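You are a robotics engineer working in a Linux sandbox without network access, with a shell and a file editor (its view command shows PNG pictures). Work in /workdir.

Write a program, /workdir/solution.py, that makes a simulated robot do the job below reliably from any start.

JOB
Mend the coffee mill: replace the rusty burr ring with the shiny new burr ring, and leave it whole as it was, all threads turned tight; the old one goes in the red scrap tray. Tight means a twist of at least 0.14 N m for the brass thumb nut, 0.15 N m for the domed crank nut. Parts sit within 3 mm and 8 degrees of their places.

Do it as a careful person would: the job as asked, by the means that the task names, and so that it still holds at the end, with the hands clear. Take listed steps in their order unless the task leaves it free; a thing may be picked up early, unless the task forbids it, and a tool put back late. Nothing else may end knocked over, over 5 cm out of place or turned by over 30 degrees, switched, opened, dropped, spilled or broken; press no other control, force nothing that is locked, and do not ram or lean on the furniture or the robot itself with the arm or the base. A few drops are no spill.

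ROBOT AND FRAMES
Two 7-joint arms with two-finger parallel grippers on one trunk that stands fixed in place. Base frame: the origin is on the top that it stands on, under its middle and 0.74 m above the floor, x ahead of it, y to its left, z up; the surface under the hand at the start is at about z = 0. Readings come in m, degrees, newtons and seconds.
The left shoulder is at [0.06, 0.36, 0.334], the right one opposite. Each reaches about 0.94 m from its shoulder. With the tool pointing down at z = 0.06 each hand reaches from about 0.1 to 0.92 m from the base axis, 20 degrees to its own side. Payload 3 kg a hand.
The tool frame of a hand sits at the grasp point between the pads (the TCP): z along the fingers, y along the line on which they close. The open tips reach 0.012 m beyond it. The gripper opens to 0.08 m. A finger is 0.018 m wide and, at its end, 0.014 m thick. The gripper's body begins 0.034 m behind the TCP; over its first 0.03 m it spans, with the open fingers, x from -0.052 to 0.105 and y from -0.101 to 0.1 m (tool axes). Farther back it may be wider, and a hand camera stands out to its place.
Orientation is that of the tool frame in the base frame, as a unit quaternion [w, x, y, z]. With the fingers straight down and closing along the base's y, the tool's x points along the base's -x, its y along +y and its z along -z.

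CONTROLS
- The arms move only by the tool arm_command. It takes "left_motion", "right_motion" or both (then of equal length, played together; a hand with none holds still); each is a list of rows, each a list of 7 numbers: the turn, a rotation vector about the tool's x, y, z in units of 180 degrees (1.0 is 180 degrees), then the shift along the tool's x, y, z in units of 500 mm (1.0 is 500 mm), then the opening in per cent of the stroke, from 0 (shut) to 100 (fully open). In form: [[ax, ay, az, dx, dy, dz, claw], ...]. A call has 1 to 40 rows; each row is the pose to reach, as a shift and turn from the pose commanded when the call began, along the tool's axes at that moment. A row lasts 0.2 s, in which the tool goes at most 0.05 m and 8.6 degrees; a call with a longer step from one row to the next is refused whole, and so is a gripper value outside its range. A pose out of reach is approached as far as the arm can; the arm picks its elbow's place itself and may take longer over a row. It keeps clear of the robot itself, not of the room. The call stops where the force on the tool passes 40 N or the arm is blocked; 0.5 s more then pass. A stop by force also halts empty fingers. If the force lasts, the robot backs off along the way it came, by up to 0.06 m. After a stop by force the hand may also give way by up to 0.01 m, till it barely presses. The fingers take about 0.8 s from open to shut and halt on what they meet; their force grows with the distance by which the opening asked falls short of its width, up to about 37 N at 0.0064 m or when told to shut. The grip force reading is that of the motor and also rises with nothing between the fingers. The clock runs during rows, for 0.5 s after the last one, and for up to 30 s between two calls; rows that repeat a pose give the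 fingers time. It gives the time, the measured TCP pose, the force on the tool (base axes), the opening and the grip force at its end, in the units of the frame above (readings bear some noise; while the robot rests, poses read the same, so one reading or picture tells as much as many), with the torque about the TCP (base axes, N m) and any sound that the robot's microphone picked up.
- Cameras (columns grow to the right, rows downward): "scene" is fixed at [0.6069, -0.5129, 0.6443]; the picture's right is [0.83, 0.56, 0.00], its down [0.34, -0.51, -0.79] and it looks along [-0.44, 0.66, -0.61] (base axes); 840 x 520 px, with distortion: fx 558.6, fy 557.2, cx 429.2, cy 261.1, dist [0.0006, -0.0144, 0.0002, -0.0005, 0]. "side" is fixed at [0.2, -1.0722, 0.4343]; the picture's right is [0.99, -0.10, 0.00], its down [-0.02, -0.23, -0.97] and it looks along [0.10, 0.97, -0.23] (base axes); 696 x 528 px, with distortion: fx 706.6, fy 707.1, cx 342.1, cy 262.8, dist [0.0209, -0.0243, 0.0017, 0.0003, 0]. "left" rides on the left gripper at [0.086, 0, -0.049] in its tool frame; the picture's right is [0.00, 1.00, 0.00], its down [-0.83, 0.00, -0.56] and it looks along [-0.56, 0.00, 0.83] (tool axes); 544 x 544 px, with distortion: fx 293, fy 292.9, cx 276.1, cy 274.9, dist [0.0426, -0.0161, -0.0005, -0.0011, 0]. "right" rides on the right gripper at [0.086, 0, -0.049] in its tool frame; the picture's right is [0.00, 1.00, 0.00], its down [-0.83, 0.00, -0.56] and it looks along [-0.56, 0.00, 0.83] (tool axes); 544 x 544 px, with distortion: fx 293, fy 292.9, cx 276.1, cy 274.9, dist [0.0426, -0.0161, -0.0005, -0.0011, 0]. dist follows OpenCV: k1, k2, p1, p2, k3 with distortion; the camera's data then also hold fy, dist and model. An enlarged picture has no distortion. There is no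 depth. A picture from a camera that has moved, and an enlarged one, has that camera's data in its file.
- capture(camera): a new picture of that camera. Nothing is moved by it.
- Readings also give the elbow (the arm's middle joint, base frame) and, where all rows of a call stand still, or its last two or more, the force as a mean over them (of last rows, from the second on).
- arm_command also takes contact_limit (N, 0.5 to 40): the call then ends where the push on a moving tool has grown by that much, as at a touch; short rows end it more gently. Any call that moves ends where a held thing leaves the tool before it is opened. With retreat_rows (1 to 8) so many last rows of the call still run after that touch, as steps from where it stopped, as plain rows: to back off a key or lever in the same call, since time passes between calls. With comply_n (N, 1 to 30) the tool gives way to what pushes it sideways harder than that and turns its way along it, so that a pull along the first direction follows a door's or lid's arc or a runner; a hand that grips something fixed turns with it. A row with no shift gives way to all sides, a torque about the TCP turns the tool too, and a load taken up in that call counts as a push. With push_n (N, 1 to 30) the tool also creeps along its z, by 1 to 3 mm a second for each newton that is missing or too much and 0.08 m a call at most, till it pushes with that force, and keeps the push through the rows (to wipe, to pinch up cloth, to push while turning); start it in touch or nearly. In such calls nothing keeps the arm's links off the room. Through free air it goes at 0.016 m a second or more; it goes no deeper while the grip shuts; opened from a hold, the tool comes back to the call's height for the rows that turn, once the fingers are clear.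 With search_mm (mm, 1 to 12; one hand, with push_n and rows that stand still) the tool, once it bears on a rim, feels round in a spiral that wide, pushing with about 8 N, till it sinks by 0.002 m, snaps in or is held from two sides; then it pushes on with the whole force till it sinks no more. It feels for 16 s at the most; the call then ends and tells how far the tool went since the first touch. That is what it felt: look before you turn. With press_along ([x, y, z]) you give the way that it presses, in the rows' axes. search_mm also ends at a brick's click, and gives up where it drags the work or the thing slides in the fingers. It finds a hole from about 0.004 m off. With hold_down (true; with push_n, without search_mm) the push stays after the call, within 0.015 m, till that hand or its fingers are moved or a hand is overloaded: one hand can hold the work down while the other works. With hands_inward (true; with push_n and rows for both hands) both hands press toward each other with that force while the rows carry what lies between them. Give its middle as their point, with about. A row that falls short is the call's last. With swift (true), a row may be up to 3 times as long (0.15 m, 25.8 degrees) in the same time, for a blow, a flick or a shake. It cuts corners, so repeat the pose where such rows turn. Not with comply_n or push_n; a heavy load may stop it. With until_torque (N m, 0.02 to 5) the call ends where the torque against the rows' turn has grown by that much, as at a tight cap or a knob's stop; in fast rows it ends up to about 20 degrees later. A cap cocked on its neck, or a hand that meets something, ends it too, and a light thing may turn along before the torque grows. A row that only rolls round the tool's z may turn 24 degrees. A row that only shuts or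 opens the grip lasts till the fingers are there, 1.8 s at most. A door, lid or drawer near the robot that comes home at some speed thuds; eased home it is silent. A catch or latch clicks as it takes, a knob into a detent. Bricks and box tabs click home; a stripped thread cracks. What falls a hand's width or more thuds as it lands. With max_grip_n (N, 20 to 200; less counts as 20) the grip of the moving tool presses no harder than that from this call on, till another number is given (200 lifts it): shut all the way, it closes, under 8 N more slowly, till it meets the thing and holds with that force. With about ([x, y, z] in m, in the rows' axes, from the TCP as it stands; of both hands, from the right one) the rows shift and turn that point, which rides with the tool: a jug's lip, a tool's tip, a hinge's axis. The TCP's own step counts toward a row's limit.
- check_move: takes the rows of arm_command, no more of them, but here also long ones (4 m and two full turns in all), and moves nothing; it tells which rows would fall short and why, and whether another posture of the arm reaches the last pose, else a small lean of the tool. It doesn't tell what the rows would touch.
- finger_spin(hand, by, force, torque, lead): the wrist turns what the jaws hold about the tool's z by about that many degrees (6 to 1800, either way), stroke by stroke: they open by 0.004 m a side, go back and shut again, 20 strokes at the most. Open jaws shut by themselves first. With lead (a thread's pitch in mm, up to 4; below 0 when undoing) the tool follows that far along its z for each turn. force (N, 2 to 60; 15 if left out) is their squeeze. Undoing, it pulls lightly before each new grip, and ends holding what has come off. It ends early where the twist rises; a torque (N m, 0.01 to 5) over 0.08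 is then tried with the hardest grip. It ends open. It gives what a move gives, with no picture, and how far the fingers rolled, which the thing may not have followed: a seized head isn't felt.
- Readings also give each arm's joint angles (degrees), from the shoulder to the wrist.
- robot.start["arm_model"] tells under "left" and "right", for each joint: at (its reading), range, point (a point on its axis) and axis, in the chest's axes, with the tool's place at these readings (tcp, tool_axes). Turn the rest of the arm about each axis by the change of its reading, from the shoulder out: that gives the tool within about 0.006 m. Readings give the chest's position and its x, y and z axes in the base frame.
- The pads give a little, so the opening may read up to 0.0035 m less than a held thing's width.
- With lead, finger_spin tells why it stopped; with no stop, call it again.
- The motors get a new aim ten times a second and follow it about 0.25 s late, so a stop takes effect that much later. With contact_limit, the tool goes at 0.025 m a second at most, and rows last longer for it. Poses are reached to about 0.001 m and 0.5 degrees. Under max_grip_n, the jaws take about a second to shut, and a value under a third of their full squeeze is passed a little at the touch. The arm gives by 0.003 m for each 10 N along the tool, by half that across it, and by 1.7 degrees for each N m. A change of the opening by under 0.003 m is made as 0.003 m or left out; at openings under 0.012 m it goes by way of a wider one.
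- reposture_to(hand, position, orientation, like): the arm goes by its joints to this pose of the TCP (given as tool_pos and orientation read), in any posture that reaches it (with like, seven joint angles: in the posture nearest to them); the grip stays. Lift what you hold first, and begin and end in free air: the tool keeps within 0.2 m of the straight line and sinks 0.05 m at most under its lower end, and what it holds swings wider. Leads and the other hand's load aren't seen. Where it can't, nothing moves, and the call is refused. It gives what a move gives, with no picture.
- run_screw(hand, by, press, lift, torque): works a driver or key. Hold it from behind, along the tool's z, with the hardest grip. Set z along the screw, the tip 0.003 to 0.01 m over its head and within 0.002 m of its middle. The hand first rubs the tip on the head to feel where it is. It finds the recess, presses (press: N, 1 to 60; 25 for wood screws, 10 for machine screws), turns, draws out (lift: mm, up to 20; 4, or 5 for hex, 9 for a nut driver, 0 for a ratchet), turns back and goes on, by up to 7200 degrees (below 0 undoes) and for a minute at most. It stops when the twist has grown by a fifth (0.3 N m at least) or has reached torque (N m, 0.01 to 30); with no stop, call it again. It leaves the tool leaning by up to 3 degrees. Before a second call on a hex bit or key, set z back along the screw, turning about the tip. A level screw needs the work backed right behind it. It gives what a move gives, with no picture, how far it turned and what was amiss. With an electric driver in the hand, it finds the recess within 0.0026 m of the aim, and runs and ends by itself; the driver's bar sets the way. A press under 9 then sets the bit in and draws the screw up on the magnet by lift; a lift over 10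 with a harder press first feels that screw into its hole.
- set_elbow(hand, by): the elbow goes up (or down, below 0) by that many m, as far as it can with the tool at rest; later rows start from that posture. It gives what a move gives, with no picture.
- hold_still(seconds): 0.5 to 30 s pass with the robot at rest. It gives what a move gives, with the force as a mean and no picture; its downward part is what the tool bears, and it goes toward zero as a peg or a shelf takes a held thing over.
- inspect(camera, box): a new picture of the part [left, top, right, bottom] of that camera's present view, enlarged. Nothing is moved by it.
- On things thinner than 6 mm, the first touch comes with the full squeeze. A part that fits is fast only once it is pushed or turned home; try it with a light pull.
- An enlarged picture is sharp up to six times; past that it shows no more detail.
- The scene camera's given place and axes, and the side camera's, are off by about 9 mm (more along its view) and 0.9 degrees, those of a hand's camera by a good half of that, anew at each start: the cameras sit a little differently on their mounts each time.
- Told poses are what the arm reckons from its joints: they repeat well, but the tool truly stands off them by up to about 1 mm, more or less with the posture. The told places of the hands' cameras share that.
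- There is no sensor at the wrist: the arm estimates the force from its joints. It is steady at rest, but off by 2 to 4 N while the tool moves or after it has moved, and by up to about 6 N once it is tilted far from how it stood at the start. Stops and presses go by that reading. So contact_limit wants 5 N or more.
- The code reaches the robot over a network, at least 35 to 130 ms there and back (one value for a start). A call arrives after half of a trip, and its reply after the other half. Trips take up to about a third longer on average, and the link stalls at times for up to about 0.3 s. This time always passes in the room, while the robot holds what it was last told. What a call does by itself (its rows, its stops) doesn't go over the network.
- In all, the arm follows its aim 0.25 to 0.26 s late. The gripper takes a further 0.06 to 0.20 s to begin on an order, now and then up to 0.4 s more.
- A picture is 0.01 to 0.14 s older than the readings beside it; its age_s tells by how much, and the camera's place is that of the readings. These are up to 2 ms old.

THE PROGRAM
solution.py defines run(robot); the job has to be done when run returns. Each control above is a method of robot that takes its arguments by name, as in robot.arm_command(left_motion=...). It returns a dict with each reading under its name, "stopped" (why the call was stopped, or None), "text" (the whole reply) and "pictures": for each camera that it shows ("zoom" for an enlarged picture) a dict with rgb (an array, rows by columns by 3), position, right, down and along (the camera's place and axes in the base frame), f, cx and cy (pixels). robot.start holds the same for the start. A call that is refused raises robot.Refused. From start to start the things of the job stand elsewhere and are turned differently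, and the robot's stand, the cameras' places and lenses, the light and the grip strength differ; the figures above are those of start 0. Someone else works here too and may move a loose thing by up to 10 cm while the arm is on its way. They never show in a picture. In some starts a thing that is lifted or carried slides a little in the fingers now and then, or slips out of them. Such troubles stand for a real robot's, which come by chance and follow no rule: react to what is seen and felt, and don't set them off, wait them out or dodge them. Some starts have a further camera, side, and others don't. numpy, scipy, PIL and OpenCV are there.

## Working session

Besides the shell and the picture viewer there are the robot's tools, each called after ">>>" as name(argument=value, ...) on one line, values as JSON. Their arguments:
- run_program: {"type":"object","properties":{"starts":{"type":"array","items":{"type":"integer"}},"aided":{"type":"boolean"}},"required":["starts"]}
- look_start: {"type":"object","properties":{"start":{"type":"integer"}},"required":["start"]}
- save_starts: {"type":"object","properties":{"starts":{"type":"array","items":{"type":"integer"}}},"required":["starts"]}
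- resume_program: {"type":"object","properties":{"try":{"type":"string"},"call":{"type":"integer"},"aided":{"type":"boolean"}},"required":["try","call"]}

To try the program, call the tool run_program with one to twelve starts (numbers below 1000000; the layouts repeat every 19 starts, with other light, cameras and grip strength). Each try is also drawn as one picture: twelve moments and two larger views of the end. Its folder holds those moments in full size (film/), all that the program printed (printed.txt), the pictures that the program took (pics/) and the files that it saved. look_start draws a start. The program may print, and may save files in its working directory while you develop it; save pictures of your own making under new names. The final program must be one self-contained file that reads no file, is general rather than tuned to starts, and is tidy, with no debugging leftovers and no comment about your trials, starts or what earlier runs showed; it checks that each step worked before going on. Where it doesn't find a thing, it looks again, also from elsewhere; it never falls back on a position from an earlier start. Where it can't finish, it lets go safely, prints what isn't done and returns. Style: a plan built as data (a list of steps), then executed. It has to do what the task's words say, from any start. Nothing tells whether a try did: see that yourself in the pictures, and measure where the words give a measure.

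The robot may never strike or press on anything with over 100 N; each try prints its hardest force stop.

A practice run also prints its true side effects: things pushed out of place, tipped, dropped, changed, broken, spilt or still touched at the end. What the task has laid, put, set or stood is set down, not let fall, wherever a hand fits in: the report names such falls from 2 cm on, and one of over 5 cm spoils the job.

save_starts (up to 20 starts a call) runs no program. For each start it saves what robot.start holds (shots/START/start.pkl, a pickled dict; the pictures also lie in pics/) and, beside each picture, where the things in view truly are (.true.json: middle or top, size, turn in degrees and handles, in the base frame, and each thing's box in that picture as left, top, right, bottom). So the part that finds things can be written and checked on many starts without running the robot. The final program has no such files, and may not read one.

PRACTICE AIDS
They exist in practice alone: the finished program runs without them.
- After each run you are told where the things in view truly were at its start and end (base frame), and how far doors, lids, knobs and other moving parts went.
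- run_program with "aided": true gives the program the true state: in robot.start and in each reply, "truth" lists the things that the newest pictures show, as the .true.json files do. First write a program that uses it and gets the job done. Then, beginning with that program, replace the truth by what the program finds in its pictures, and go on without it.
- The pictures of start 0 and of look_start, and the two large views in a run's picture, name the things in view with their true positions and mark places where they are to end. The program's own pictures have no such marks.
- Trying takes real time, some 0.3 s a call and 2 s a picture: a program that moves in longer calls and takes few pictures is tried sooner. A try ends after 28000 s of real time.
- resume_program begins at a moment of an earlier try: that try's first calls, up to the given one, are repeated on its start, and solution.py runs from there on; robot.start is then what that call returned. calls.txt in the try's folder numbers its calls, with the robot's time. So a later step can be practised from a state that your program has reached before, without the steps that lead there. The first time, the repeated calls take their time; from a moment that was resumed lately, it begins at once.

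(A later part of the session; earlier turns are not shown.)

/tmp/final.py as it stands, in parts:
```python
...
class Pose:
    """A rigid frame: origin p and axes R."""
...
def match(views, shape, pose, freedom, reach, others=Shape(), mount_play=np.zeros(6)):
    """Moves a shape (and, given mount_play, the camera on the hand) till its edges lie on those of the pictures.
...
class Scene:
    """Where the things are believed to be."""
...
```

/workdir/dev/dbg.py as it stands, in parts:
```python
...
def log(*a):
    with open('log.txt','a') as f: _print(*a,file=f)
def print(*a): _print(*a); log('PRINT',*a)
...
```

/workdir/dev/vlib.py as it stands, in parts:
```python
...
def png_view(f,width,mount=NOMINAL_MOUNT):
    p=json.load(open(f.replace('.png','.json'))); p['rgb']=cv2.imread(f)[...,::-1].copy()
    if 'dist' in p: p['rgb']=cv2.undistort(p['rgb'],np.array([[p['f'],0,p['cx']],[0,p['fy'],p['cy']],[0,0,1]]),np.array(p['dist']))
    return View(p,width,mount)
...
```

```bash
cd /workdir; awk '/STEP refit second thumb/{c++} c==1' runs/030_start0/log.txt | cut -c1-230 | head -90
```

```text
STEP refit second thumb nut call 414 t810.9
  pick_up second thumb nut 
  travel  merit 1.93 to (0.5704,0.0172,0.2600|-59.7,180.0) end (0.5704,0.0172,0.2600|-119.7,180.0) q[ 38.  19.  -2. 104.   1.  57. -84.]
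    #415 t813.8 rep0 p[0.5698, 0.0182, 0.2599] F[0.2, -1.9, 0.9] Tz-0.24 w0.03 J[37, 19, -1, 104, 0, 57, -84]  
    #416 t815.2 arm1 p[0.5706, 0.0171, 0.2599] F[-0.7, -0.7, 1.2] Tz-0.07 w0.03 J[37, 19, -1, 104, 0, 57, -84]  
    #418 t816.2 arm1 p[0.5706, 0.0171, 0.2599] F[-0.8, -0.7, 1.1] Tz-0.07 w0.039 J[37, 19, -1, 104, 0, 57, -84]  
    #419 t818.0 arm6 p[0.5705, 0.0174, 0.0789] F[-1.0, -1.7, 1.0] Tz-0.09 w0.039 J[37, 36, -1, 108, 0, 37, -84]  
    #421 t819.4 arm4 p[0.5706, 0.0171, 0.0787] F[-0.9, -1.5, 1.1] Tz-0.17 w0.039 J[48, 36, -12, 108, 12, 37, -31]  
  =best_match second thumb nut (0.5692,0.0169,0.0000|60.3,0.0) ([420, 422], 0.53) was (0.5704,0.0172,0.0000|60.3,0.0)
    #423 t820.3 arm1 p[0.5696, 0.0166, 0.0788] F[-0.4, -1.3, 1.5] Tz-0.05 w0.039 J[48, 36, -12, 108, 12, 37, -31]  
    #424 t821.1 arm1 p[0.5696, 0.0166, 0.0787] F[-0.4, -1.3, 1.5] Tz-0.04 w0.039 J[48, 36, -12, 108, 12, 37, -31]  
    #425 t824.2 arm13 p[0.569, 0.0167, 0.0188] F[-0.3, -1.0, 1.3] Tz-0.14 w0.039 J[46, 43, -10, 106, 13, 32, -32]  
    #426 t825.1 arm1 p[0.569, 0.0167, 0.0187] F[-0.4, -1.0, 1.2] Tz-0.14 w0.0205 J[46, 43, -10, 106, 13, 32, -32]  
  =seen_in_fingers  second thumb nut [ 0.4 -0.3 -0.9][ 0.  -0.9  0.1] ([427], 0.78) inside [-0.3 -0.  18.7]
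    #428 t826.4 arm3 p[0.5689, 0.017, 0.0489] F[-0.5, -1.2, -0.6] Tz-0.09 w0.0205 J[47, 40, -10, 107, 12, 35, -31]  
        T thumb[([0.233, 0.127, 0.103], 50.0, 0), ([0.569, 0.016, 0.038], 16.0, 0)]
  insert second thumb nut 
  travel  merit 1.89 to (0.2442,0.1946,0.2600|8.7,180.0) end (0.2546,0.2618,0.1140|-146.3,180.0) q[  75.   11.   -3.  116.    1.   53. -118.]
    #429 t828.2 arm6 p[0.5689, 0.0164, 0.2604] F[-1.6, -1.3, -0.7] Tz0.06 w0.0205 J[50, 19, -15, 105, 6, 57, -27]  
        T thumb[([0.233, 0.127, 0.103], 50.0, 0), ([0.569, 0.015, 0.248], 16.0, 0)]
    #430 t831.1 rep0 p[0.2443, 0.1948, 0.2602] F[-1.0, -1.5, -0.3] Tz-0.2 w0.0205 J[70, 11, 2, 116, 0, 54, -117]  
        T thumb[([0.233, 0.127, 0.103], 50.0, 0), ([0.246, 0.194, 0.248], 144.0, 0)]
    #431 t831.8 arm1 p[0.2445, 0.1947, 0.2601] F[-1.1, -1.7, -0.4] Tz-0.21 w0.0205 J[70, 11, 2, 116, 0, 54, -116]  
        T thumb[([0.233, 0.127, 0.103], 50.0, 0), ([0.246, 0.194, 0.247], 144.0, 0)]
    #433 t832.8 arm2 p[0.2445, 0.1947, 0.2601] F[-1.1, -1.7, -0.4] Tz-0.21 w0.0205 J[70, 11, 2, 116, 0, 54, -116]  
        T thumb[([0.233, 0.127, 0.103], 50.0, 0), ([0.246, 0.194, 0.248], 144.0, 0)]
    #435 t834.2 arm4 p[0.2441, 0.1943, 0.2601] F[-1.6, -2.0, 0.2] Tz-0.05 w0.0205 J[73, 10, -1, 116, 0, 53, -58]  
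        T thumb[([0.233, 0.127, 0.103], 50.0, 0), ([0.245, 0.193, 0.247], 85.0, 0)]
        T thumb[([0.233, 0.127, 0.103], 50.0, 0), ([0.245, 0.194, 0.248], 85.0, 0)]
  =best_match coffee mill (0.2440,0.1949,0.0000|-143.6,0.0) ([434, 436], 0.67) was (0.2442,0.1946,0.0000|-143.8,0.0)
        T thumb[([0.233, 0.127, 0.103], 50.0, 0), ([0.245, 0.193, 0.247], 84.0, 0)]
  =seen_in_fingers  second thumb nut [ 0.1 -0.2  0.8][0.  1.1 0.2] ([437], 0.88) slide [-0.2  0.   1.7][0.  2.  0.1]
    #438 t835.8 arm2 p[0.2548, 0.2617, 0.2605] F[-0.9, -2.6, -1.6] Tz0.0 w0.0203 J[77, 22, -4, 100, 2, 59, -57]  
        T thumb[([0.233, 0.127, 0.103], 50.0, 0), ([0.256, 0.261, 0.245], 84.0, 0)]
    #439 t837.8 arm7 p[0.2547, 0.2616, 0.1318] F[-1.6, -2.9, 0.7] Tz0.03 w0.0203 J[76, 32, -4, 104, 3, 44, -58]  
        T thumb[([0.233, 0.127, 0.103], 50.0, 0), ([0.256, 0.261, 0.117], 84.0, 0)]
    #440 t838.5 arm1 p[0.2546, 0.2616, 0.1317] F[-1.5, -3.1, 0.6] Tz0.01 w0.0203 J[76, 32, -4, 104, 3, 44, -58]  
        T thumb[([0.233, 0.127, 0.103], 50.0, 0), ([0.255, 0.261, 0.116], 84.0, 0)]
    #441 t840.9 arm9 p[0.2537, 0.2623, 0.1241] F[-1.3, -2.7, 1.7] Tz-0.08 w0.0203 J[76, 33, -4, 104, 3, 43, -58] stopped in row 9 (right hand): the force on the tool changed by as much as was asked; the commanded pose now lies on 
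        T hopper[([0.245, 0.194, 0.118], -99.0, 0)] thumb[([0.233, 0.127, 0.103], 50.0, 0), ([0.255, 0.261, 0.109], 84.0, 0)]
    #442 t842.2 arm4 p[0.2537, 0.2623, 0.1241] F[-3.4, -5.4, 11.1] Tz-0.09 w0.0203 J[76, 33, -4, 104, 3, 43, -58]  
  =lower  False err [-0.7  0.4  4.4] F[-3.4 -5.4 11.1] second thumb nut
    #443 t843.8 arm5 p[0.2538, 0.2624, 0.1272] F[-0.6, -2.9, -0.2] Tz-0.15 w0.0203 J[76, 33, -4, 104, 3, 43, -58]  
        T thumb[([0.233, 0.127, 0.103], 50.0, 0), ([0.255, 0.262, 0.112], 84.0, 0)]
    #444 t844.5 arm1 p[0.2544, 0.2621, 0.1272] F[-3.5, -2.3, 0.0] Tz-0.07 w0.0203 J[76, 33, -4, 104, 3, 44, -58]  
        T thumb[([0.233, 0.127, 0.103], 50.0, 0), ([0.255, 0.261, 0.112], 84.0, 0)]
    #445 t846.2 arm6 p[0.2544, 0.2621, 0.1243] F[-2.4, -2.7, 1.2] Tz0.08 w0.0203 J[76, 33, -3, 104, 3, 43, -58] stopped in row 6 (right hand): the force on the tool changed by as much as was asked; the commanded pose now lies on t
        T new[([0.245, 0.195, 0.093], 36.0, 0)] thumb[([0.233, 0.127, 0.103], 49.0, 0), ([0.255, 0.262, 0.109], 84.0, 1)]
    #446 t847.6 arm4 p[0.2543, 0.2622, 0.1242] F[-1.9, -2.4, 1.3] Tz-0.02 w0.0203 J[76, 33, -3, 104, 3, 43, -58] stopped in row 4 (right hand): the force on the tool changed by as much as was asked; the commanded pose now lies on 
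        T thumb[([0.233, 0.127, 0.103], 49.0, 0), ([0.255, 0.262, 0.109], 84.0, 0)]
  =lower  False err [-1.   0.3  4.5] F[-1.9 -2.4  1.3] second thumb nut
    #447 t848.5 arm2 p[0.2544, 0.2621, 0.1274] F[-1.2, -1.9, -1.1] Tz-0.21 w0.0203 J[76, 33, -3, 104, 2, 44, -58]  
        T thumb[([0.233, 0.127, 0.103], 49.0, 0), ([0.255, 0.261, 0.112], 84.0, 0)]
    #448 t849.3 arm1 p[0.2546, 0.2626, 0.1273] F[-2.8, -2.6, -0.8] Tz-0.27 w0.0203 J[76, 33, -3, 104, 3, 44, -58]  
        T thumb[([0.233, 0.127, 0.103], 49.0, 0), ([0.256, 0.262, 0.112], 84.0, 0)]
    #449 t851.0 arm6 p[0.2542, 0.263, 0.1235] F[-1.5, -2.8, 0.8] Tz-0.23 w0.0203 J[76, 33, -3, 104, 2, 43, -58] stopped in row 6 (right hand): the force on the tool changed by as much as was asked; the commanded pose now lies on t
        T box[([0.244, 0.195, 0.087], -144.0, 0)] hopper[([0.245, 0.195, 0.118], -99.0, 0)] thumb[([0.233, 0.128, 0.103], 49.0, 0), ([0.255, 0.262, 0.109], 84.0, 0)]
    #450 t852.4 arm4 p[0.2542, 0.2631, 0.1235] F[-3.1, -3.8, 8.0] Tz-0.22 w0.0203 J[76, 33, -3, 104, 2, 43, -58]  
  =lower  False err [-0.6  0.4  3.8] F[-3.1 -3.8  8. ] second thumb nut
    #451 t853.7 arm4 p[0.2541, 0.2628, 0.1267] F[-0.7, -2.1, -1.7] Tz-0.07 w0.0203 J[75, 33, -3, 104, 2, 44, -58]  
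        T thumb[([0.233, 0.128, 0.103], 49.0, 0), ([0.256, 0.262, 0.112], 84.0, 0)]
    #452 t854.4 arm1 p[0.254, 0.2629, 0.1267] F[-0.7, -2.1, -1.6] Tz-0.08 w0.0203 J[76, 33, -3, 104, 2, 44, -58]  
    #453 t856.1 arm6 p[0.2543, 0.2632, 0.1234] F[-1.5, -1.9, 1.0] Tz-0.13 w0.0203 J[75, 33, -3, 104, 2, 43, -58] stopped in row 6 (right hand): the force on the tool changed by as much as was asked; the commanded pose now lies on 
        T thumb[([0.233, 0.128, 0.103], 49.0, 0), ([0.255, 0.262, 0.109], 84.0, 0)]
    #454 t857.4 arm4 p[0.2543, 0.2632, 0.1234] F[-0.9, -3.3, 8.2] Tz-0.11 w0.0203 J[75, 33, -3, 104, 2, 43, -58]  
  =lower  False err [0.4 0.5 3.7] F[-0.9 -3.3  8.2] second thumb nut
    #455 t858.8 arm4 p[0.2542, 0.263, 0.1265] F[-1.2, -1.6, -0.7] Tz0.01 w0.0203 J[75, 33, -3, 104, 2, 44, -58]  
        T thumb[([0.233, 0.128, 0.103], 49.0, 0), ([0.255, 0.262, 0.112], 84.0, 0)]
    #456 t859.5 arm1 p[0.2534, 0.2622, 0.1263] F[-0.3, -1.2, -0.6] Tz0.04 w0.0203 J[75, 33, -3, 104, 2, 43, -58]  
        T thumb[([0.233, 0.128, 0.103], 49.0, 0), ([0.255, 0.261, 0.112], 84.0, 0)]
    #457 t861.3 arm6 p[0.2534, 0.2628, 0.1235] F[-1.6, -2.2, 1.4] Tz-0.15 w0.0203 J[75, 33, -3, 104, 2, 43, -58] stopped in row 6 (right hand): the force on the tool changed by as much as was asked; the commanded pose now lies on 
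        T thumb[([0.233, 0.127, 0.103], 49.0, 0), ([0.255, 0.262, 0.109], 84.0, 0)]
    #458 t862.6 arm4 p[0.2535, 0.263, 0.1235] F[-1.5, -1.6, 8.0] Tz-0.16 w0.0203 J[75, 33, -3, 104, 2, 43, -58]  
  =lower  False err [0.  1.1 3.8] F[-1.5 -1.6  8. ] second thumb nut
    #459 t863.9 arm4 p[0.2537, 0.2622, 0.1264] F[-0.9, -2.3, -1.1] Tz0.03 w0.0203 J[75, 33, -2, 104, 2, 43, -58]  
        T thumb[([0.233, 0.127, 0.103], 49.0, 0), ([0.255, 0.261, 0.112], 84.0, 0)]
    #460 t864.7 arm1 p[0.2539, 0.2618, 0.1263] F[-2.0, -0.5, -1.3] Tz0.04 w0.0203 J[75, 32, -2, 104, 2, 43, -58]  
    #461 t866.4 arm6 p[0.2542, 0.2619, 0.1236] F[-1.9, -0.1, 7.0] Tz-0.16 w0.0203 J[75, 33, -2, 104, 2, 43, -58]  
        T thumb[([0.233, 0.127, 0.103], 49.0, 0), ([0.255, 0.261, 0.109], 84.0, 1)]
  =lower  False err [0.3 0.8 3.9] F[-1.9 -0.1  7. ] second thumb nut
    #462 t867.7 arm4 p[0.2544, 0.2618, 0.1263] F[-1.1, -1.7, -0.7] Tz-0.24 w0.0203 J[75, 33, -2, 104, 2, 43, -58]  
        T thumb[([0.233, 0.127, 0.103], 49.0, 0), ([0.255, 0.261, 0.112], 84.0, 1)]
    #463 t868.5 arm1 p[0.2544, 0.2616, 0.1267] F[-2.2, 0.6, -1.0] Tz-0.28 w0.0203 J[75, 32, -2, 104, 2, 43, -58]  
    #464 t869.9 arm6 p[0.2545, 0.262, 0.1238] F[-2.6, 0.9, 0.1] Tz-0.15 w0.0203 J[75, 33, -2, 104, 2, 43, -58] stopped in row 4 (right hand): the force on the tool changed by as much as was asked; the commanded pose now lies on th
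        T thumb[([0.233, 0.127, 0.103], 49.0, 0), ([0.255, 0.261, 0.109], 84.0, 1)]
    #465 t871.2 arm4 p[0.2546, 0.2622, 0.1237] F[-4.2, -1.4, 9.3] Tz-0.11 w0.0203 J[75, 33, -2, 104, 2, 43, -57]  
  =lower  False err [-0.2  1.1  4. ] F[-4.2 -1.4  9.3] second thumb nut
    #466 t872.6 arm4 p[0.2546, 0.2615, 0.126] F[-1.5, 1.3, -1.8] Tz-0.07 w0.0203 J[75, 33, -2, 104, 2, 44, -57]  
        T box[([0.244, 0.194, 0.087], -144.0, 0)] thumb[([0.233, 0.127, 0.103], 49.0, 0), ([0.255, 0.261, 0.111], 83.0, 2)]
    #467 t873.3 arm1 p[0.255, 0.2616, 0.1263] F[-3.2, 1.0, -1.3] Tz0.0 w0.0203 J[74, 33, -2, 104, 2, 44, -57]  
```

```bash
cd /workdir; cat dev/vlib.py; grep -h "=lower\|^STEP" runs/030_start{0,2,3,7,9}/log.txt | awk '/^STEP/{if(s)print s, n, last; s=$0; n=0} /=lower/{n++; last=$2}' | grep refit | cut -c1-100
```

```text
import glob,json,pickle,time,os
for _f in sorted(glob.glob('/workdir/dev/a[0-9]_*.py')): exec(compile(open(_f).read(),_f,'exec'))
def load_views(f,tags=None):
    out=[]
    for v in pickle.load(open(f,'rb')):
        if tags and v['tag'] not in tags: continue
        p=dict(v['pic'])
        if 'dist' in p:
            p['rgb']=cv2.undistort(p['rgb'],np.array([[p['f'],0,p['cx']],[0,p['fy'],p['cy']],[0,0,1]]),np.array(p['dist']))
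        w=View(p,v['width'],NOMINAL_MOUNT); w.tag=v['tag']; w.truth=v.get('truth',[]); out.append(w)
    return out
def png_view(f,width,mount=NOMINAL_MOUNT):
    p=json.load(open(f.replace('.png','.json'))); p['rgb']=cv2.imread(f)[...,::-1].copy()
    if 'dist' in p: p['rgb']=cv2.undistort(p['rgb'],np.array([[p['f'],0,p['cx']],[0,p['fy'],p['cy']],[0,0,1]]),np.array(p['dist']))
    return View(p,width,mount)
def overlay(view,shapes,scale=1.5,gamma=0.7):
    im=cv2.resize((255*(view.image/255)**gamma).astype(np.uint8)[...,::-1],None,fx=scale,fy=scale,interpolation=cv2.INTER_CUBIC).copy()
    allS=sum(shapes,Shape())
    for s in shapes:
        pts,_=view.outline(s,allS,spacing=4)
        for u in view.pixels(pts): cv2.circle(im,(int(round(((u[0]+.5)*scale-.5)*16)),int(round(((u[1]+.5)*scale-.5)*16))),12,(0,255,0),-1,cv2.LINE_AA,4)
    return im
def sheet(ims,cols,f='/tmp/m.png'):
    ims=list(ims)+[np.zeros_like(ims[0])]*(-len(ims)%cols)
    cv2.imwrite(f,np.vstack([np.hstack(ims[i:i+cols]) for i in range(0,len(ims),cols)]))
def ortho(view,pose,half,n=700,grid=0.005,gamma=0.7):
    g=(np.arange(n)-n/2)*2*half/n; X,Y=np.meshgrid(g,-g); P=pose.out(np.stack([X,Y,0*X],-1))
    im=cv2.remap((255*(view.image/255)**gamma).astype(np.uint8)[...,::-1],view.pixels(P).astype(np.float32),None,cv2.INTER_CUBIC).copy()
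    k=int(half/grid)
    for i in range(-k,k+1):
        u=int(round(n/2+i*grid*n/2/half))
        for j in range(-k,k+1): cv2.circle(im,(u,int(round(n/2+j*grid*n/2/half))),2 if i*j==0 else 1,(0,255,0),-1)
        if i%2==0: cv2.putText(im,f'{i*grid*1000:.0f}',(u-8,12),0,0.4,(255,255,0),1)
    return im
def mill_truth(views):
    for v in views:
        for t in v.truth:
            if t['name']=='coffee mill box': return standing(vec(*t['centre'][:2]),t['yaw'])
def mdesc(m):
    d=NOMINAL_MOUNT.inv()@m; return f'{(d.p*1000).round(2)} {np.degrees(rotvec(d.R)).round(2)}'
def whole():
    return BOX+HOPPER.placed(standing(0.09*UP,45))+THUMB_NUT.at(*STUDS[0][:2],0.095)+THUMB_NUT.at(*STUDS[1][:2],0.095)+CRANK.at(0,0,0.147)+DOME_NUT.at(0,0,0.161)
def truth_of(run):
    T={}
    for v in pickle.load(open(f'{run}/views.pkl','rb')):
        for t in v['truth']: T[t['name']]=t
    s=run.split('start')[1]
    for f in glob.glob(f'/workdir/shots/{s}/pics/*.true.json'):
        for t in json.load(open(f))['things']: T.setdefault(t['name'],t)
    return T
def tpose(t): return standing(vec(*(t.get('centre') or t['top'])[:2]),t['yaw'])
STEP refit new burr ring call 234 t476.5 2 True
STEP refit hopper call 290 t559.0 1 True
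STEP refit first thumb nut call 323 t602.8 4 True
STEP refit second thumb nut call 414 t810.9 19 False
STEP refit second thumb nut call 516 t935.8 19 False
STEP refit second thumb nut call 602 t1044.1 19 False
STEP refit second thumb nut call 690 t1152.9 19 False
STEP refit new burr ring call 229 t483.8 1 True
STEP refit hopper call 258 t523.9 0 True
STEP refit hopper call 268 t541.7 1 True
STEP refit first thumb nut call 310 t590.0 1 True
STEP refit first thumb nut call 364 t733.6 0 True
STEP refit second thumb nut call 396 t787.0 1 True
STEP refit crank call 480 t994.5 0 True
STEP refit crank call 490 t1008.4 0 True
STEP refit crank call 510 t1033.3 0 True
STEP refit crank call 530 t1058.0 0 True
STEP refit new burr ring call 234 t489.1 1 True
STEP refit hopper call 263 t530.6 0 True
STEP refit hopper call 273 t547.6 1 True
STEP refit first thumb nut call 316 t603.9 1 True
STEP refit second thumb nut call 366 t736.5 1 True
STEP refit crank call 418 t871.8 0 True
STEP refit crank call 429 t888.1 0 True
STEP refit crank call 432 t892.0 0 True
STEP refit crank call 435 t895.2 0 True
STEP refit new burr ring call 231 t494.5 2 True
STEP refit hopper call 287 t573.6 1 True
STEP refit first thumb nut call 319 t620.0 1 True
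STEP refit second thumb nut call 397 t818.0 1 True
STEP refit crank call 448 t959.0 0 True
STEP refit crank call 472 t991.2 0 True
STEP refit crank call 496 t1022.7 0 True
STEP refit crank call 525 t1059.6 0 True
STEP refit new burr ring call 230 t481.6 2 True
STEP refit hopper call 286 t558.4 1 True
STEP refit first thumb nut call 318 t601.8 19 False
STEP refit first thumb nut call 416 t717.7 19 False
STEP refit first thumb nut call 497 t810.3 19 False
STEP refit first thumb nut call 576 t900.0 17 True
STEP refit second thumb nut call 667 t1071.6 19 False
STEP refit second thumb nut call 771 t1192.1 13 True
STEP refit crank call 860 t1368.2 0 True
STEP refit crank call 878 t1390.0 0 True
STEP refit crank call 1020 t1491.9 0 True
```

```bash
cd /workdir; cat > dev/slides.py <<'E'
import re,sys,ast,numpy as np
NM={'domed nut':'dome','crank':'crank','first thumb nut':'thumb','second thumb nut':'thumb','hopper':'hopper','rusty burr ring':'rusty','new burr ring':'new'}
for run in sys.argv[1:]:
    T={};p=None;held=None;ref=None;last=None;call=''
    L=open(run+'/log.txt').read().split('\n')
    for i,l in enumerate(L):
        m=re.match(r'    #(\d+) t(\S+) (\S+) p(\[.*?\]) F.* w(\S+) ',l)
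        if m: p=np.array(eval(m[4])); w=float(m[5]); call=m[1]+' t'+m[2]+' '+m[3]
        if l.startswith('        T'):
            for nm,v in re.findall(r'(\w+)(\[\(.*?\)\])',l): T[nm]=eval(v)
        m2=re.match(r'  =seen_in_fingers  (.*?) \[.*inside',l)
        if m2: held=NM[m2[1]]; ref=None; w0=w
        if held and m and abs(w-w0)>0.003: held=None
        if held and p is not None and (l.startswith('        T') or m2) and not L[i+1].startswith('        T') and held in T:
            c,yaw,tilt=min(T[held],key=lambda x:np.linalg.norm(np.array(x[0])-p)); d=np.array(c)-p; cur=np.array([np.hypot(*d[:2])*1000,d[2]*1000,tilt or 0])
            if ref is None: ref=cur
            if (np.abs(cur-ref)>[1.9,1.6,2.5]).any(): print(run[-7:],call,held,ref.round(1),'->',cur.round(1),'w',w); ref=cur
E
python3 dev/slides.py runs/030_start* | head -70
```

```text
_start0 90 t157.4 arm2 crank [41.3  1.8  4. ] -> [42.2 -0.4  8. ] w 0.0195
_start0 98 t167.8 arm9 crank [42.2 -0.4  8. ] -> [41.8  4.8  1. ] w 0.0195
_start0 168 t391.9 rep0 thumb [  1.  -11.2   0. ] -> [  0.6 -14.2   0. ] w 0.0205Traceback (most recent call last):
  File "/workdir/dev/slides.py", line 8, in <module>
    if m: p=np.array(eval(m[4])); w=float(m[5]); call=m[1]+' t'+m[2]+' '+m[3]
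                                    ~~~~~^^^^^^
ValueError: could not convert string to float: 'as'
```

```bash
cd /workdir; sed -i 's/F\.\* w(\\S+) /F.*? w([\\d.]+) /' dev/slides.py; python3 dev/slides.py runs/030_start* | cut -c1-110| awk '{k=$1 $5; if(c[k]++<7) print}' | head -90
```

```text
_start0 90 t157.4 arm2 crank [41.3  1.8  4. ] -> [42.2 -0.4  8. ] w 0.0195
_start0 98 t167.8 arm9 crank [42.2 -0.4  8. ] -> [41.8  4.8  1. ] w 0.0195
_start0 168 t391.9 rep0 thumb [  1.  -11.2   0. ] -> [  0.6 -14.2   0. ] w 0.0205
_start0 203 t436.0 arm10 hopper [  0.4 -26.9   0. ] -> [  0.8 -29.1   0. ] w 0.0635
_start0 223 t464.8 rep0 rusty [  5.9 -13.4   0. ] -> [  5.7 -15.3   2. ] w 0.0357
_start0 285 t551.8 arm40 new [  5.1 -13.2   0. ] -> [  7.1 -13.3   0. ] w 0.0357
_start0 429 t828.2 arm6 thumb [  1.7 -10.7   0. ] -> [  1.4 -12.4   0. ] w 0.0205
_start0 438 t835.8 arm2 thumb [  1.4 -12.4   0. ] -> [  1.4 -15.5   0. ] w 0.0203
_start0 504 t919.2 arm6 thumb [  1.4 -15.5   0. ] -> [  1.1 -15.    3. ] w 0.0203
_start0 513 t930.8 arm4 thumb [  1.1 -15.    3. ] -> [  1.  -14.5   0. ] w 0.0203
_start0 590 t1027.2 arm6 thumb [  1.  -14.5   0. ] -> [  1.2 -14.8   3. ] w 0.0203
_start0 599 t1039.1 arm4 thumb [  1.2 -14.8   3. ] -> [  1.1 -14.6   0. ] w 0.0203
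_start1 98 t167.5 arm9 crank [42.3  1.5  5. ] -> [41.5  4.7  1. ] w 0.0195
_start1 375 t668.5 arm5 thumb [  1.3 -10.7   0. ] -> [  0.5 -10.1   5. ] w 0.0208
_start1 386 t681.3 arm6 thumb [  0.5 -10.1   5. ] -> [  1.  -10.3   0. ] w 0.0208
_start1 544 t1057.7 rep0 crank [41.6  4.5  0. ] -> [36.7 19.7 22. ] w 0.0195
_start1 559 t1071.7 rep0 crank [36.7 19.7 22. ] -> [40.9  4.3  0. ] w 0.0195
_start1 571 t1085.4 arm16 crank [40.9  4.3  0. ] -> [41.7  1.4  5. ] w 0.0195
_start1 575 t1090.1 arm15 crank [41.7  1.4  5. ] -> [41.4 -0.4  6. ] w 0.0195
_start1 665 t1201.2 arm2 crank [41.4 -0.4  6. ] -> [41.6  2.3  4. ] w 0.0195
_start2 98 t177.2 arm9 crank [40.4  1.6  5. ] -> [40.   4.9  1. ] w 0.0195
_start3 99 t170.6 arm9 crank [40.7  2.4  5. ] -> [40.2  5.9  0. ] w 0.0195
_start4 108 t179.4 arm9 crank [41.6  2.   5. ] -> [40.2  5.2  1. ] w 0.0194
_start7 99 t177.1 arm9 crank [40.9  1.9  5. ] -> [39.7  5.2  1. ] w 0.0194
_start7 473 t994.2 rep0 crank [40.3  4.4  0. ] -> [38.  19.4 22. ] w 0.0194
_start7 488 t1013.3 rep0 crank [38.  19.4 22. ] -> [41.6  3.6  0. ] w 0.0194
_start7 497 t1027.8 rep0 crank [41.6  3.6  0. ] -> [37.5 18.7 22. ] w 0.0194
_start7 517 t1050.2 rep0 crank [37.5 18.7 22. ] -> [41.3  3.4  0. ] w 0.0194
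_start7 526 t1066.1 rep0 crank [41.3  3.4  0. ] -> [37.1 18.7 21. ] w 0.0194
_start7 541 t1081.2 rep0 crank [37.1 18.7 21. ] -> [41.2  3.9  1. ] w 0.0194
_start9 99 t174.7 arm9 crank [40.3  2.4  5. ] -> [40.2  5.8  1. ] w 0.0195
_start9 339 t626.3 arm4 thumb [  1.6 -10.9   0. ] -> [  1.  -13.4   1. ] w 0.0206
_start9 684 t1095.7 rep0 thumb [  0.7 -11.2   0. ] -> [  1.5 -13.3   0. ] w 0.0206
_start9 699 t1109.7 arm5 thumb [  1.5 -13.3   0. ] -> [  0.7 -12.6   3. ] w 0.0206
_start9 715 t1127.5 arm5 thumb [  0.7 -12.6   3. ] -> [  0.3 -13.2   0. ] w 0.0206
_start9 731 t1145.7 arm5 thumb [  0.3 -13.2   0. ] -> [  1.1 -13.3   3. ] w 0.0206
_start9 744 t1160.2 arm3 thumb [  1.1 -13.3   3. ] -> [  0.8 -12.9   0. ] w 0.0206
_start9 814 t1237.9 arm1 thumb [  0.8 -12.9   0. ] -> [  1.4 -12.1   3. ] w 0.0206
```

```bash
cd /workdir; awk '/STEP refit crank/{c++} c>=1' runs/030_start9/log.txt | cut -c1-200 | head -60
```

```text
STEP refit crank call 860 t1368.2
  pick_up crank 
  travel  merit 2.00 to (0.3970,-0.0316,0.2600|-59.8,180.0) end (0.3970,-0.0316,0.2600|-119.8,180.0) q[ 43.  -8.   1. 139.   0.  49. -76.]
    #861 t1371.6 rep0 p[0.3965, -0.0316, 0.2598] F[-0.6, 1.4, -0.2] Tz0.16 w0.0298 J[41, -8, 3, 139, 1, 49, -77]  
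    #862 t1372.4 arm1 p[0.3964, -0.0314, 0.2598] F[-0.6, 1.5, -0.2] Tz0.16 w0.0298 J[41, -8, 4, 139, 1, 49, -77]  
    #864 t1373.4 arm1 p[0.3974, -0.0315, 0.2595] F[-0.8, 0.8, -0.3] Tz0.1 w0.0378 J[41, -8, 3, 139, 1, 49, -77]  
    #865 t1375.1 arm6 p[0.3969, -0.0316, 0.0742] F[-1.2, -1.6, 0.7] Tz0.06 w0.0378 J[40, 17, 4, 143, -3, 20, -74]  
    #867 t1376.5 arm4 p[0.3974, -0.0318, 0.0743] F[0.1, -0.6, -0.1] Tz0.04 w0.0378 J[54, 17, -8, 142, 7, 21, -21]  
  =best_match crank (0.3967,-0.0319,0.0000|-120.1,0.0) ([866, 868], 0.45) was (0.3970,-0.0316,0.0000|-119.8,0.0)
  =best_match crank (0.3967,-0.0319,0.0000|-120.1,0.0) ([866, 868], 0.45) was (0.3970,-0.0316,0.0000|-119.8,0.0)
    #869 t1378.6 arm1 p[0.3968, -0.032, 0.0743] F[0.7, -0.7, -0.3] Tz0.11 w0.0378 J[54, 17, -8, 142, 7, 21, -21]  
    #870 t1379.3 arm1 p[0.3968, -0.0321, 0.0742] F[0.6, -0.7, -0.2] Tz0.11 w0.0378 J[54, 17, -8, 142, 7, 21, -21]  
    #871 t1382.5 arm13 p[0.3966, -0.032, 0.0135] F[0.3, -0.8, 1.0] Tz0.15 w0.0378 J[51, 27, -5, 140, 10, 13, -23]  
    #872 t1383.6 arm1 p[0.3966, -0.032, 0.0136] F[0.5, -0.9, 1.3] Tz0.16 w0.0195 J[51, 27, -5, 140, 10, 13, -23]  
  =seen_in_fingers  crank [ 0.9 -0.1 -0.6][ 0.1 -0.6 -0.3] ([873], 0.78) inside [-0.1 -0.  13.6]
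    #874 t1384.9 arm3 p[0.3964, -0.0318, 0.0439] F[0.2, -1.1, -2.6] Tz0.1 w0.0195 J[52, 22, -6, 142, 9, 17, -22]  
        T crank[([0.376, -0.068, 0.049], -120.0, 0)]
  insert crank 
  travel  merit 2.00 to (0.1849,0.1200,0.2600|15.9,180.0) end (0.1849,0.1200,0.1610|-44.1,180.0) q[  73.   -4.    2.  134.    0.   49. -121.]
    #875 t1386.2 arm6 p[0.3967, -0.032, 0.1932] F[-0.5, -0.9, -1.1] Tz0.04 w0.0 J[54, -1, -10, 142, 0, 38, -15] stopped in row 5 (right hand): the held thing left the tool; the commanded pose is now t
        T crank[([0.46, -0.063, 0.011], -87.0, 88)]
PRINT fit the crank: the right arm was stopped: stopped in row 5 (right hand): the held thing left the tool; the commanded pose is now the measured one
  recover  
    #876 t1386.9 arm1 p[0.3967, -0.032, 0.1933] F[-0.3, -0.9, -0.8] Tz0.08 w0.0 J[54, 0, -10, 142, 0, 38, -15]  
        T crank[([0.459, -0.063, 0.011], -87.0, 90)]
    #877 t1388.1 arm1 p[0.3967, -0.032, 0.1932] F[-0.2, -0.9, -0.8] Tz0.08 w0.033 J[54, 0, -10, 142, 0, 38, -15]  
    #878 t1390.0 arm7 p[0.3967, -0.0319, 0.2607] F[-0.8, -1.4, -1.6] Tz0.06 w0.033 J[53, -8, -9, 139, -2, 49, -14]  
STEP refit crank call 878 t1390.0
  pick_up crank 
  find crank 
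  travel  merit 1.99 to (0.4558,-0.0215,0.4600|-170.0,158.0) end (0.4558,-0.0215,0.4600|-170.0,158.0) q[ 37.   6.  -1.  90.  10. 104.  27.]
    #879 t1392.5 rep0 p[0.4558, -0.0219, 0.46] F[-1.2, -0.6, -0.7] Tz-0.1 w0.033 J[37, 6, -1, 90, 10, 104, 27]  
    #880 t1393.2 arm1 p[0.4557, -0.0216, 0.4596] F[-1.2, -0.7, -0.6] Tz-0.1 w0.033 J[37, 6, -1, 90, 10, 104, 27]  
    #882 t1394.6 arm1 p[0.4557, -0.0216, 0.4596] F[-1.2, -0.6, -0.6] Tz-0.1 w0.08 J[37, 6, -1, 90, 10, 104, 27]  
  =guesses crank ['(0.4840,-0.0280,0.0000|-108.0,0.0)', '(0.5240,-0.1200,0.0000|162.0,0.0)', '(0.5120,-0.0520,0.0000|-144.0,0.0)']
  travel  merit 1.99 to (0.5431,-0.0176,0.4600|-170.0,158.0) end (0.5431,-0.0176,0.4600|-170.0,158.0) q[ 32.  23.   0.  67.   9. 111.  24.]
    #884 t1396.4 rep0 p[0.5432, -0.0173, 0.4596] F[-1.7, -1.3, -0.2] Tz-0.04 w0.08 J[34, 23, -2, 66, 9, 111, 23]  
    #885 t1397.1 arm1 p[0.543, -0.0172, 0.46] F[-1.7, -1.2, -0.1] Tz-0.04 w0.08 J[34, 23, -2, 66, 9, 111, 23]  
    #887 t1397.9 arm1 p[0.543, -0.0172, 0.4599] F[-1.7, -1.3, -0.1] Tz-0.04 w0.08 J[34, 23, -2, 66, 9, 111, 23]  
  =best_match crank (0.4852,-0.0270,0.0000|-111.6,0.0) ([888], 0.24) was (0.3967,-0.0319,0.0000|-120.3,0.0)
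  travel  merit 1.99 to (0.5831,-0.1096,0.4600|-170.0,158.0) end (0.5831,-0.1096,0.4600|-170.0,158.0) q[ 22.  21.   2.  69.   5. 111.  15.]
    #889 t1399.9 rep0 p[0.5828, -0.1096, 0.46] F[0.3, -0.5, -0.1] Tz0.0 w0.08 J[22, 21, 2, 69, 5, 112, 15]  
    #890 t1401.4 arm1 p[0.5828, -0.1096, 0.4599] F[-0.1, -0.1, -0.3] Tz0.03 w0.08 J[22, 21, 2, 69, 5, 112, 15]  
    #892 t1402.2 arm1 p[0.5828, -0.1095, 0.46] F[-0.1, -0.2, -0.3] Tz0.03 w0.08 J[22, 21, 2, 69, 5, 112, 15]  
  =best_match crank (0.5247,-0.1144,0.0000|164.9,0.0) ([893], 0.17) was (0.3967,-0.0319,0.0000|-120.3,0.0)
  travel  merit 1.99 to (0.5711,-0.0416,0.4600|-170.0,158.0) end (0.5711,-0.0416,0.4600|-170.0,158.0) q[ 28.  26.   1.  61.   7. 113.  21.]
    #894 t1403.5 rep0 p[0.5713, -0.0412, 0.4601] F[-0.8, -1.8, -0.1] Tz-0.11 w0.08 J[26, 26, 4, 61, 6, 114, 22]  
    #895 t1404.3 arm1 p[0.5713, -0.0413, 0.4601] F[-0.8, -1.6, -0.2] Tz-0.1 w0.08 J[26, 26, 4, 61, 6, 113, 22]  
    #897 t1405.0 arm1 p[0.5713, -0.0414, 0.4601] F[-0.8, -1.7, -0.1] Tz-0.11 w0.08 J[26, 26, 4, 61, 6, 113, 22]  
  =best_match crank (0.5148,-0.0493,0.0000|-139.3,0.0) ([898], 0.25) was (0.3967,-0.0319,0.0000|-120.3,0.0)
  travel  merit 1.99 to (0.3291,-0.1396,0.4600|-170.0,158.0) end (0.3291,-0.1396,0.4600|-170.0,158.0) q[ 35. -25.  -1. 123.   9. 102.  24.]
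    #899 t1407.7 rep0 p[0.3284, -0.14, 0.4596] F[0.3, -0.6, 0.7] Tz0.04 w0.08 J[32, -25, 1, 123, 9, 102, 24]  
    #900 t1408.5 arm1 p[0.3287, -0.1399, 0.4596] F[0.4, -0.6, 0.6] Tz0.05 w0.08 J[32, -25, 1, 123, 9, 102, 24]  
    #902 t1409.2 arm1 p[0.3287, -0.14, 0.4596] F[0.3, -0.6, 0.7] Tz0.05 w0.08 J[32, -25, 1, 123, 9, 102, 24]  
  =guesses crank ['(0.4840,-0.0280,0.0000|-108.0,0.0)', '(0.5120,-0.0560,0.0000|-144.0,0.0)', '(0.5240,-0.1200,0.0000|165.0,0.0)']
  travel  merit 1.99 to (0.5431,-0.0176,0.4600|-170.0,158.0) end (0.5431,-0.0176,0.4600|-170.0,158.0) q[ 32.  23.   0.  67.   9. 111.  24.]
    #904 t1412.0 rep0 p[0.5434, -0.017, 0.4598] F[-1.9, -2.2, 0.1] Tz-0.09 w0.08 J[31, 23, 2, 66, 8, 111, 24]  
    #905 t1412.7 arm1 p[0.5433, -0.0171, 0.4601] F[-1.9, -2.2, 0.1] Tz-0.09 w0.08 J[31, 23, 2, 66, 8, 111, 24]  
    #907 t1413.5 arm1 p[0.5433, -0.0171, 0.46] F[-1.9, -2.1, 0.1] Tz-0.09 w0.08 J[31, 23, 2, 66, 8, 111, 24]  
  =best_match crank (0.4853,-0.0268,0.0000|-111.8,0.0) ([908], 0.21) was (0.3967,-0.0319,0.0000|-120.3,0.0)
```

```bash
cd /workdir; awk '/STEP refit crank/{c++} c>=1' runs/030_start3/log.txt | cut -c1-220 | head -40;  awk '/STEP lay_aside crank/{c++} /STEP lay_aside first/{exit} c>=1' runs/030_start3/log.txt | cut -c1-220 | tail -22
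```

```text
STEP refit crank call 418 t871.8
  pick_up crank 
  travel  merit 2.00 to (0.5808,-0.4306,0.2600|-90.5,180.0) end (0.5808,-0.4306,0.2600|-150.5,180.0) q[ -8.   1.  -0. 128.   0.  50. -97.]
    #419 t873.7 arm3 p[0.2748, 0.1723, 0.3798] F[0.8, -2.2, 1.1] Tz-0.04 w0.0297 J[8, 6, 62, 108, -5, 70, -138]  
    #420 t876.2 rep0 p[0.5804, -0.4316, 0.3802] F[0.8, 1.4, 0.3] Tz-0.07 w0.0297 J[-12, -6, 4, 118, 1, 68, -98]  
    #421 t877.4 arm3 p[0.581, -0.431, 0.2603] F[-0.4, -2.6, 0.7] Tz0.07 w0.0297 J[-11, 1, 3, 128, 0, 50, -97]  
    #423 t878.4 arm1 p[0.5808, -0.431, 0.2603] F[-0.4, -2.7, 0.3] Tz0.05 w0.0377 J[-11, 1, 3, 128, 0, 50, -97]  
    #424 t880.1 arm6 p[0.5804, -0.4309, 0.074] F[0.9, -3.3, 1.8] Tz-0.08 w0.0377 J[-7, 23, 0, 132, 1, 25, -98]  
    #426 t881.6 arm4 p[0.5802, -0.4308, 0.0739] F[0.0, -1.4, 0.8] Tz0.01 w0.0377 J[4, 23, -11, 132, 10, 26, -44]  
  =best_match crank (0.5800,-0.4311,0.0000|-150.8,0.0) ([425, 427], 0.4) was (0.5808,-0.4306,0.0000|-150.5,0.0)
  =best_match crank (0.5801,-0.4311,0.0000|-150.8,0.0) ([425, 427], 0.4) was (0.5808,-0.4306,0.0000|-150.5,0.0)
PRINT fit the crank: the crank is not where it was
  recover  
    #428 t883.7 arm1 p[0.5811, -0.4306, 0.074] F[-0.4, -1.9, 0.7] Tz-0.07 w0.0468 J[4, 24, -11, 132, 10, 26, -44]  
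    #429 t888.1 arm19 p[0.5807, -0.4307, 0.2608] F[-0.4, -3.2, -1.7] Tz-0.18 w0.0468 J[6, 1, -14, 128, 0, 51, -38]  
STEP refit crank call 429 t888.1
  pick_up crank 
  find crank 
  travel  merit 1.99 to (0.6399,-0.4202,0.4600|-170.0,158.0) end (0.6399,-0.4202,0.4600|-170.0,158.0) q[ -5.  21.   1.  68.  -6. 112. -15.]
    #430 t890.3 rep0 p[0.641, -0.4218, 0.378] F[1.6, -1.5, 0.6] Tz-0.19 w0.0468 J[1, 13, -6, 93, -3, 86, -24] stopped (right hand): the force on the tool passed its limit at 40 N (the readings are from after the stop); t
PRINT fit the crank: the right arm was stopped: stopped (right hand): the force on the tool passed its limit at 40 N (the readings are from after the stop); the commanded pose is now the measured one
  recover  
    #431 t891.3 arm1 p[0.6411, -0.4219, 0.378] F[1.6, -1.5, 0.6] Tz-0.18 w0.0557 J[1, 13, -6, 93, -3, 86, -24]  
    #432 t892.0 arm1 p[0.6411, -0.4219, 0.378] F[1.6, -1.4, 0.7] Tz-0.17 w0.0557 J[1, 13, -6, 93, -3, 86, -24]  
STEP refit crank call 432 t892.0
  pick_up crank 
  find crank 
  travel  merit 1.99 to (0.6399,-0.4202,0.4600|-170.0,158.0) end (0.6399,-0.4202,0.4600|-170.0,158.0) q[ -5.  21.   1.  68.  -6. 112. -15.]
    #433 t893.5 rep0 p[0.6397, -0.419, 0.3995] F[0.4, -1.7, 2.5] Tz-0.17 w0.0557 J[1, 14, -6, 88, -3, 93, -20] stopped (right hand): the force on the tool passed its limit at 45 N (the readings are from after the stop); 
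PRINT fit the crank: the right arm was stopped: stopped (right hand): the force on the tool passed its limit at 45 N (the readings are from after the stop); the commanded pose is now the measured one
  recover  
    #434 t894.5 arm1 p[0.6397, -0.4195, 0.3996] F[0.2, -1.0, 2.6] Tz-0.08 w0.0647 J[1, 15, -6, 87, -3, 94, -20]  
    #435 t895.2 arm1 p[0.6396, -0.4195, 0.3995] F[0.2, -1.0, 2.6] Tz-0.08 w0.0647 J[1, 15, -6, 87, -3, 94, -20]  
STEP refit crank call 435 t895.2
  pick_up crank 
  find crank 
  travel  merit 1.99 to (0.6399,-0.4202,0.4600|-170.0,158.0) end (0.6399,-0.4202,0.4600|-170.0,158.0) q[ -5.  21.   1.  68.  -6. 112. -15.]
    #436 t896.7 rep0 p[0.6395, -0.4193, 0.4173] F[-0.1, -3.3, 0.2] Tz-0.1 w0.0647 J[1, 16, -7, 83, -2, 98, -18] stopped (right hand): the force on the tool passed its limit at 40 N (the readings are from after the stop);
PRINT fit the crank: the right arm was stopped: stopped (right hand): the force on the tool passed its limit at 40 N (the readings are from after the stop); the commanded pose is now the measured one
  recover  
  travel  merit 1.99 to (0.5791,-0.4317,0.2600|-150.0,180.0) end (0.5791,-0.4317,0.0166|-150.0,180.0) q[ -7.   1.  -1. 129.   0.  50. -38.]
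    #90 t158.0 arm2 p[0.2758, 0.1691, 0.2602] F[2.0, -0.8, 0.1] Tz-0.17 w0.0195 J[71, 8, -4, 119, 1, 53, -49]  
        T crank[([0.293, 0.132, 0.263], -64.0, 5)]
    #91 t159.0 arm2 p[0.2757, 0.1696, 0.3202] F[-0.1, -1.0, -2.8] Tz-0.12 w0.0195 J[71, 5, -3, 114, 0, 61, -48]  
        T crank[([0.293, 0.133, 0.323], -64.0, 5)]
    #92 t162.2 rep0 p[0.5792, -0.4317, 0.3199] F[0.3, -1.6, 1.7] Tz-0.14 w0.0195 J[2, -3, -10, 124, -1, 59, -37]  
        T crank[([0.544, -0.452, 0.322], -150.0, 5)]
    #93 t163.2 arm2 p[0.5792, -0.4317, 0.2604] F[-0.4, -0.5, 1.5] Tz-0.09 w0.0195 J[2, 1, -10, 129, 0, 50, -38]  
        T crank[([0.544, -0.452, 0.263], -151.0, 5)]
  =seen_in_fingers  crank [-0.3  0.1 -1.8][-0.  -3.8  0.3] ([95], 0.88) slide [-0.   0.2 -0.1][-0.1 -0.3 -0.1]
    #96 t164.1 arm1 p[0.5793, -0.4316, 0.2599] F[0.1, -0.5, 1.5] Tz-0.06 w0.0195 J[2, 1, -10, 129, 0, 50, -38]  
        T crank[([0.544, -0.452, 0.262], -151.0, 5)]
    #97 t165.6 arm5 p[0.5794, -0.4314, 0.0732] F[0.0, -0.1, 0.5] Tz0.07 w0.0195 J[0, 23, -7, 132, 6, 25, -42]  
        T crank[([0.544, -0.451, 0.076], -151.0, 5)]
    #98 t168.2 arm10 p[0.5791, -0.4316, 0.0254] F[0.4, -1.0, 1.4] Tz0.19 w0.0195 J[-1, 30, -5, 130, 8, 20, -43]  
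        T crank[([0.544, -0.451, 0.028], -151.0, 5)]
    #99 t170.6 arm9 p[0.5791, -0.4314, 0.0131] F[-0.9, -4.5, 4.3] Tz0.01 w0.0195 J[-2, 32, -5, 130, 8, 19, -43]  
        T crank[([0.544, -0.451, 0.019], -151.0, 0)]
  =lower  True err [-0.   0.3 -0.5] F[-0.9 -4.5  4.3] crank
    #100 t171.6 arm1 p[0.5791, -0.4314, 0.0131] F[-1.2, -4.4, 3.6] Tz0.05 w0.0335 J[-2, 32, -5, 130, 8, 19, -43]  
    #101 t172.7 arm3 p[0.5791, -0.4318, 0.0724] F[-0.9, 0.1, -0.6] Tz-0.21 w0.0335 J[0, 23, -7, 132, 6, 25, -42]  
  =best_match crank (0.5808,-0.4306,0.0000|-150.5,0.0) ([102], 0.65) was (0.5790,-0.4315,0.0000|-150.2,0.0)
```

```bash
cd /workdir; cat >> dev/vlib.py <<'E'
def load_run(run):
    D=pickle.load(open(f'{run}/dbg.pkl','rb')); V={v['no']:v for v in D['views']}
    def view(no):
        v=V[no]; w=png_view(f'{run}/pics/{no+1:03d}_zoom.png' if not os.path.exists(f'{run}/pics/{no:03d}_zoom.png') else f'{run}/pics/{no:03d}_zoom.png',v['width'],Pose(*v['mount'])); w.truth=v['truth']; w.no=no; return w
    return D,view
def scene_of(m):
    S=Scene()
    for n,t in m['state'].items():
        x=S.things[n]; x.fitted,x.rise,x.known=t['fitted'],t['rise'],t['known']; x.pose=t['pose'] and Pose(*t['pose'])
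    return S
E
ls runs/030_start3/pics | grep png | tr '\n' ' '; python3 -c "
import pickle
D=pickle.load(open('runs/030_start3/dbg.pkl','rb')); print([v['no'] for v in D['views']])"; head -12 runs/030_start3/calls.txt; python3 - <<'E'
import pickle,glob,numpy as np
for s in range(20):
    st=pickle.load(open(f'/workdir/shots/{s}/start.pkl','rb')); print(s,{k:np.round(v['position'],2).tolist() for k,v in st['pictures'].items() if k in('scene','side')})
E
```

```text
000_left.png 000_right.png 000_scene.png 000_side.png 009_zoom.png 015_zoom.png 021_zoom.png 028_zoom.png 030_zoom.png 032_zoom.png 040_zoom.png 045_zoom.png 051_zoom.png 053_zoom.png 075_zoom.png 084_zoom.png 092_zoom.png 099_zoom.png 101_zoom.png 107_zoom.png 116_zoom.png 124_zoom.png 132_zoom.png 134_zoom.png 155_zoom.png 163_zoom.png 170_zoom.png 177_zoom.png 179_zoom.png 199_zoom.png 208_zoom.png 215_zoom.png 223_zoom.png 225_zoom.png 230_zoom.png 239_zoom.png 246_zoom.png 252_zoom.png 257_zoom.png 265_zoom.png 272_zoom.png 280_zoom.png 285_zoom.png 292_zoom.png 293_zoom.png 303_zoom.png 309_zoom.png 311_zoom.png 319_zoom.png 324_zoom.png 330_zoom.png 332_zoom.png 337_zoom.png 346_zoom.png 348_zoom.png 349_zoom.png 358_zoom.png 365_zoom.png 367_zoom.png 372_zoom.png 379_zoom.png 381_zoom.png 382_zoom.png 412_zoom.png 419_zoom.png 421_zoom.png 426_zoom.png 434_zoom.png 436_zoom.png 437_zoom.png 467_zoom.png 474_zoom.png 476_zoom.png [8, 13, 18, 24, 26, 28, 34, 39, 44, 46, 60, 67, 74, 80, 82, 87, 95, 102, 109, 111, 127, 134, 141, 147, 149, 165, 173, 180, 187, 189, 194, 202, 209, 215, 220, 227, 234, 241, 246, 253, 254, 263, 269, 271, 278, 283, 289, 291, 296, 304, 306, 307, 316, 322, 324, 329, 336, 338, 339, 366, 373, 375, 380, 388, 390, 391, 418, 425, 427]
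1 1.0 s arm_command
2 1.7 s arm_command
3 6.0 s reposture_to
4 8.1 s reposture_to
5 8.8 s arm_command
6 8.9 s check_move
7 9.6 s arm_command
8 9.7 s inspect
9 12.7 s reposture_to
10 13.4 s arm_command
11 13.5 s check_move
12 14.2 s arm_command
0 {'scene': [0.61, -0.51, 0.64], 'side': [0.2, -1.07, 0.43]}
1 {'scene': [0.04, 0.19, 1.06], 'side': [0.33, -0.72, 0.37]}
2 {'scene': [0.26, -0.93, 0.94], 'side': [0.13, -0.82, 0.38]}
3 {'scene': [-0.17, 0.07, 1.37], 'side': [0.51, -1.1, 0.39]}
4 {'scene': [0.13, 0.69, 0.67], 'side': [0.55, -0.83, 0.4]}
5 {'scene': [-0.15, -0.26, 0.84], 'side': [0.64, 0.99, 0.42]}
6 {'scene': [-0.46, -0.61, 0.92], 'side': [0.53, -0.99, 0.4]}
7 {'scene': [-0.14, -0.18, 0.85], 'side': [-0.04, 1.37, 0.49]}
8 {'scene': [0.3, -0.59, 0.84], 'side': [-0.0, 0.25, 1.07]}
9 {'scene': [-0.09, 0.01, 0.88], 'side': [0.29, -0.73, 0.48]}
10 {'scene': [0.68, 0.45, 0.99], 'side': [-0.18, 0.17, 1.09]}
11 {'scene': [-0.16, 0.7, 0.78], 'side': [-0.67, 1.44, 0.69]}
12 {'scene': [0.46, -0.44, 0.87], 'side': [-0.12, 0.05, 1.1]}
13 {'scene': [0.17, 0.79, 0.8], 'side': [-0.13, 0.24, 1.37]}
14 {'scene': [0.3, 0.85, 0.74], 'side': [-0.72, 1.49, 0.5]}
15 {'scene': [0.5, -0.58, 0.66], 'side': [-0.16, 0.03, 1.4]}
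16 {'scene': [0.4, -0.55, 0.88], 'side': [-0.25, 0.07, 1.37]}
17 {'scene': [-0.09, -0.22, 0.82], 'side': [0.1, 1.34, 0.52]}
18 {'scene': [0.55, -0.36, 0.93], 'side': [0.05, 0.15, 1.11]}
19 {'scene': [0.48, -0.43, 0.83], 'side': [-0.04, 0.21, 1.05]}
```

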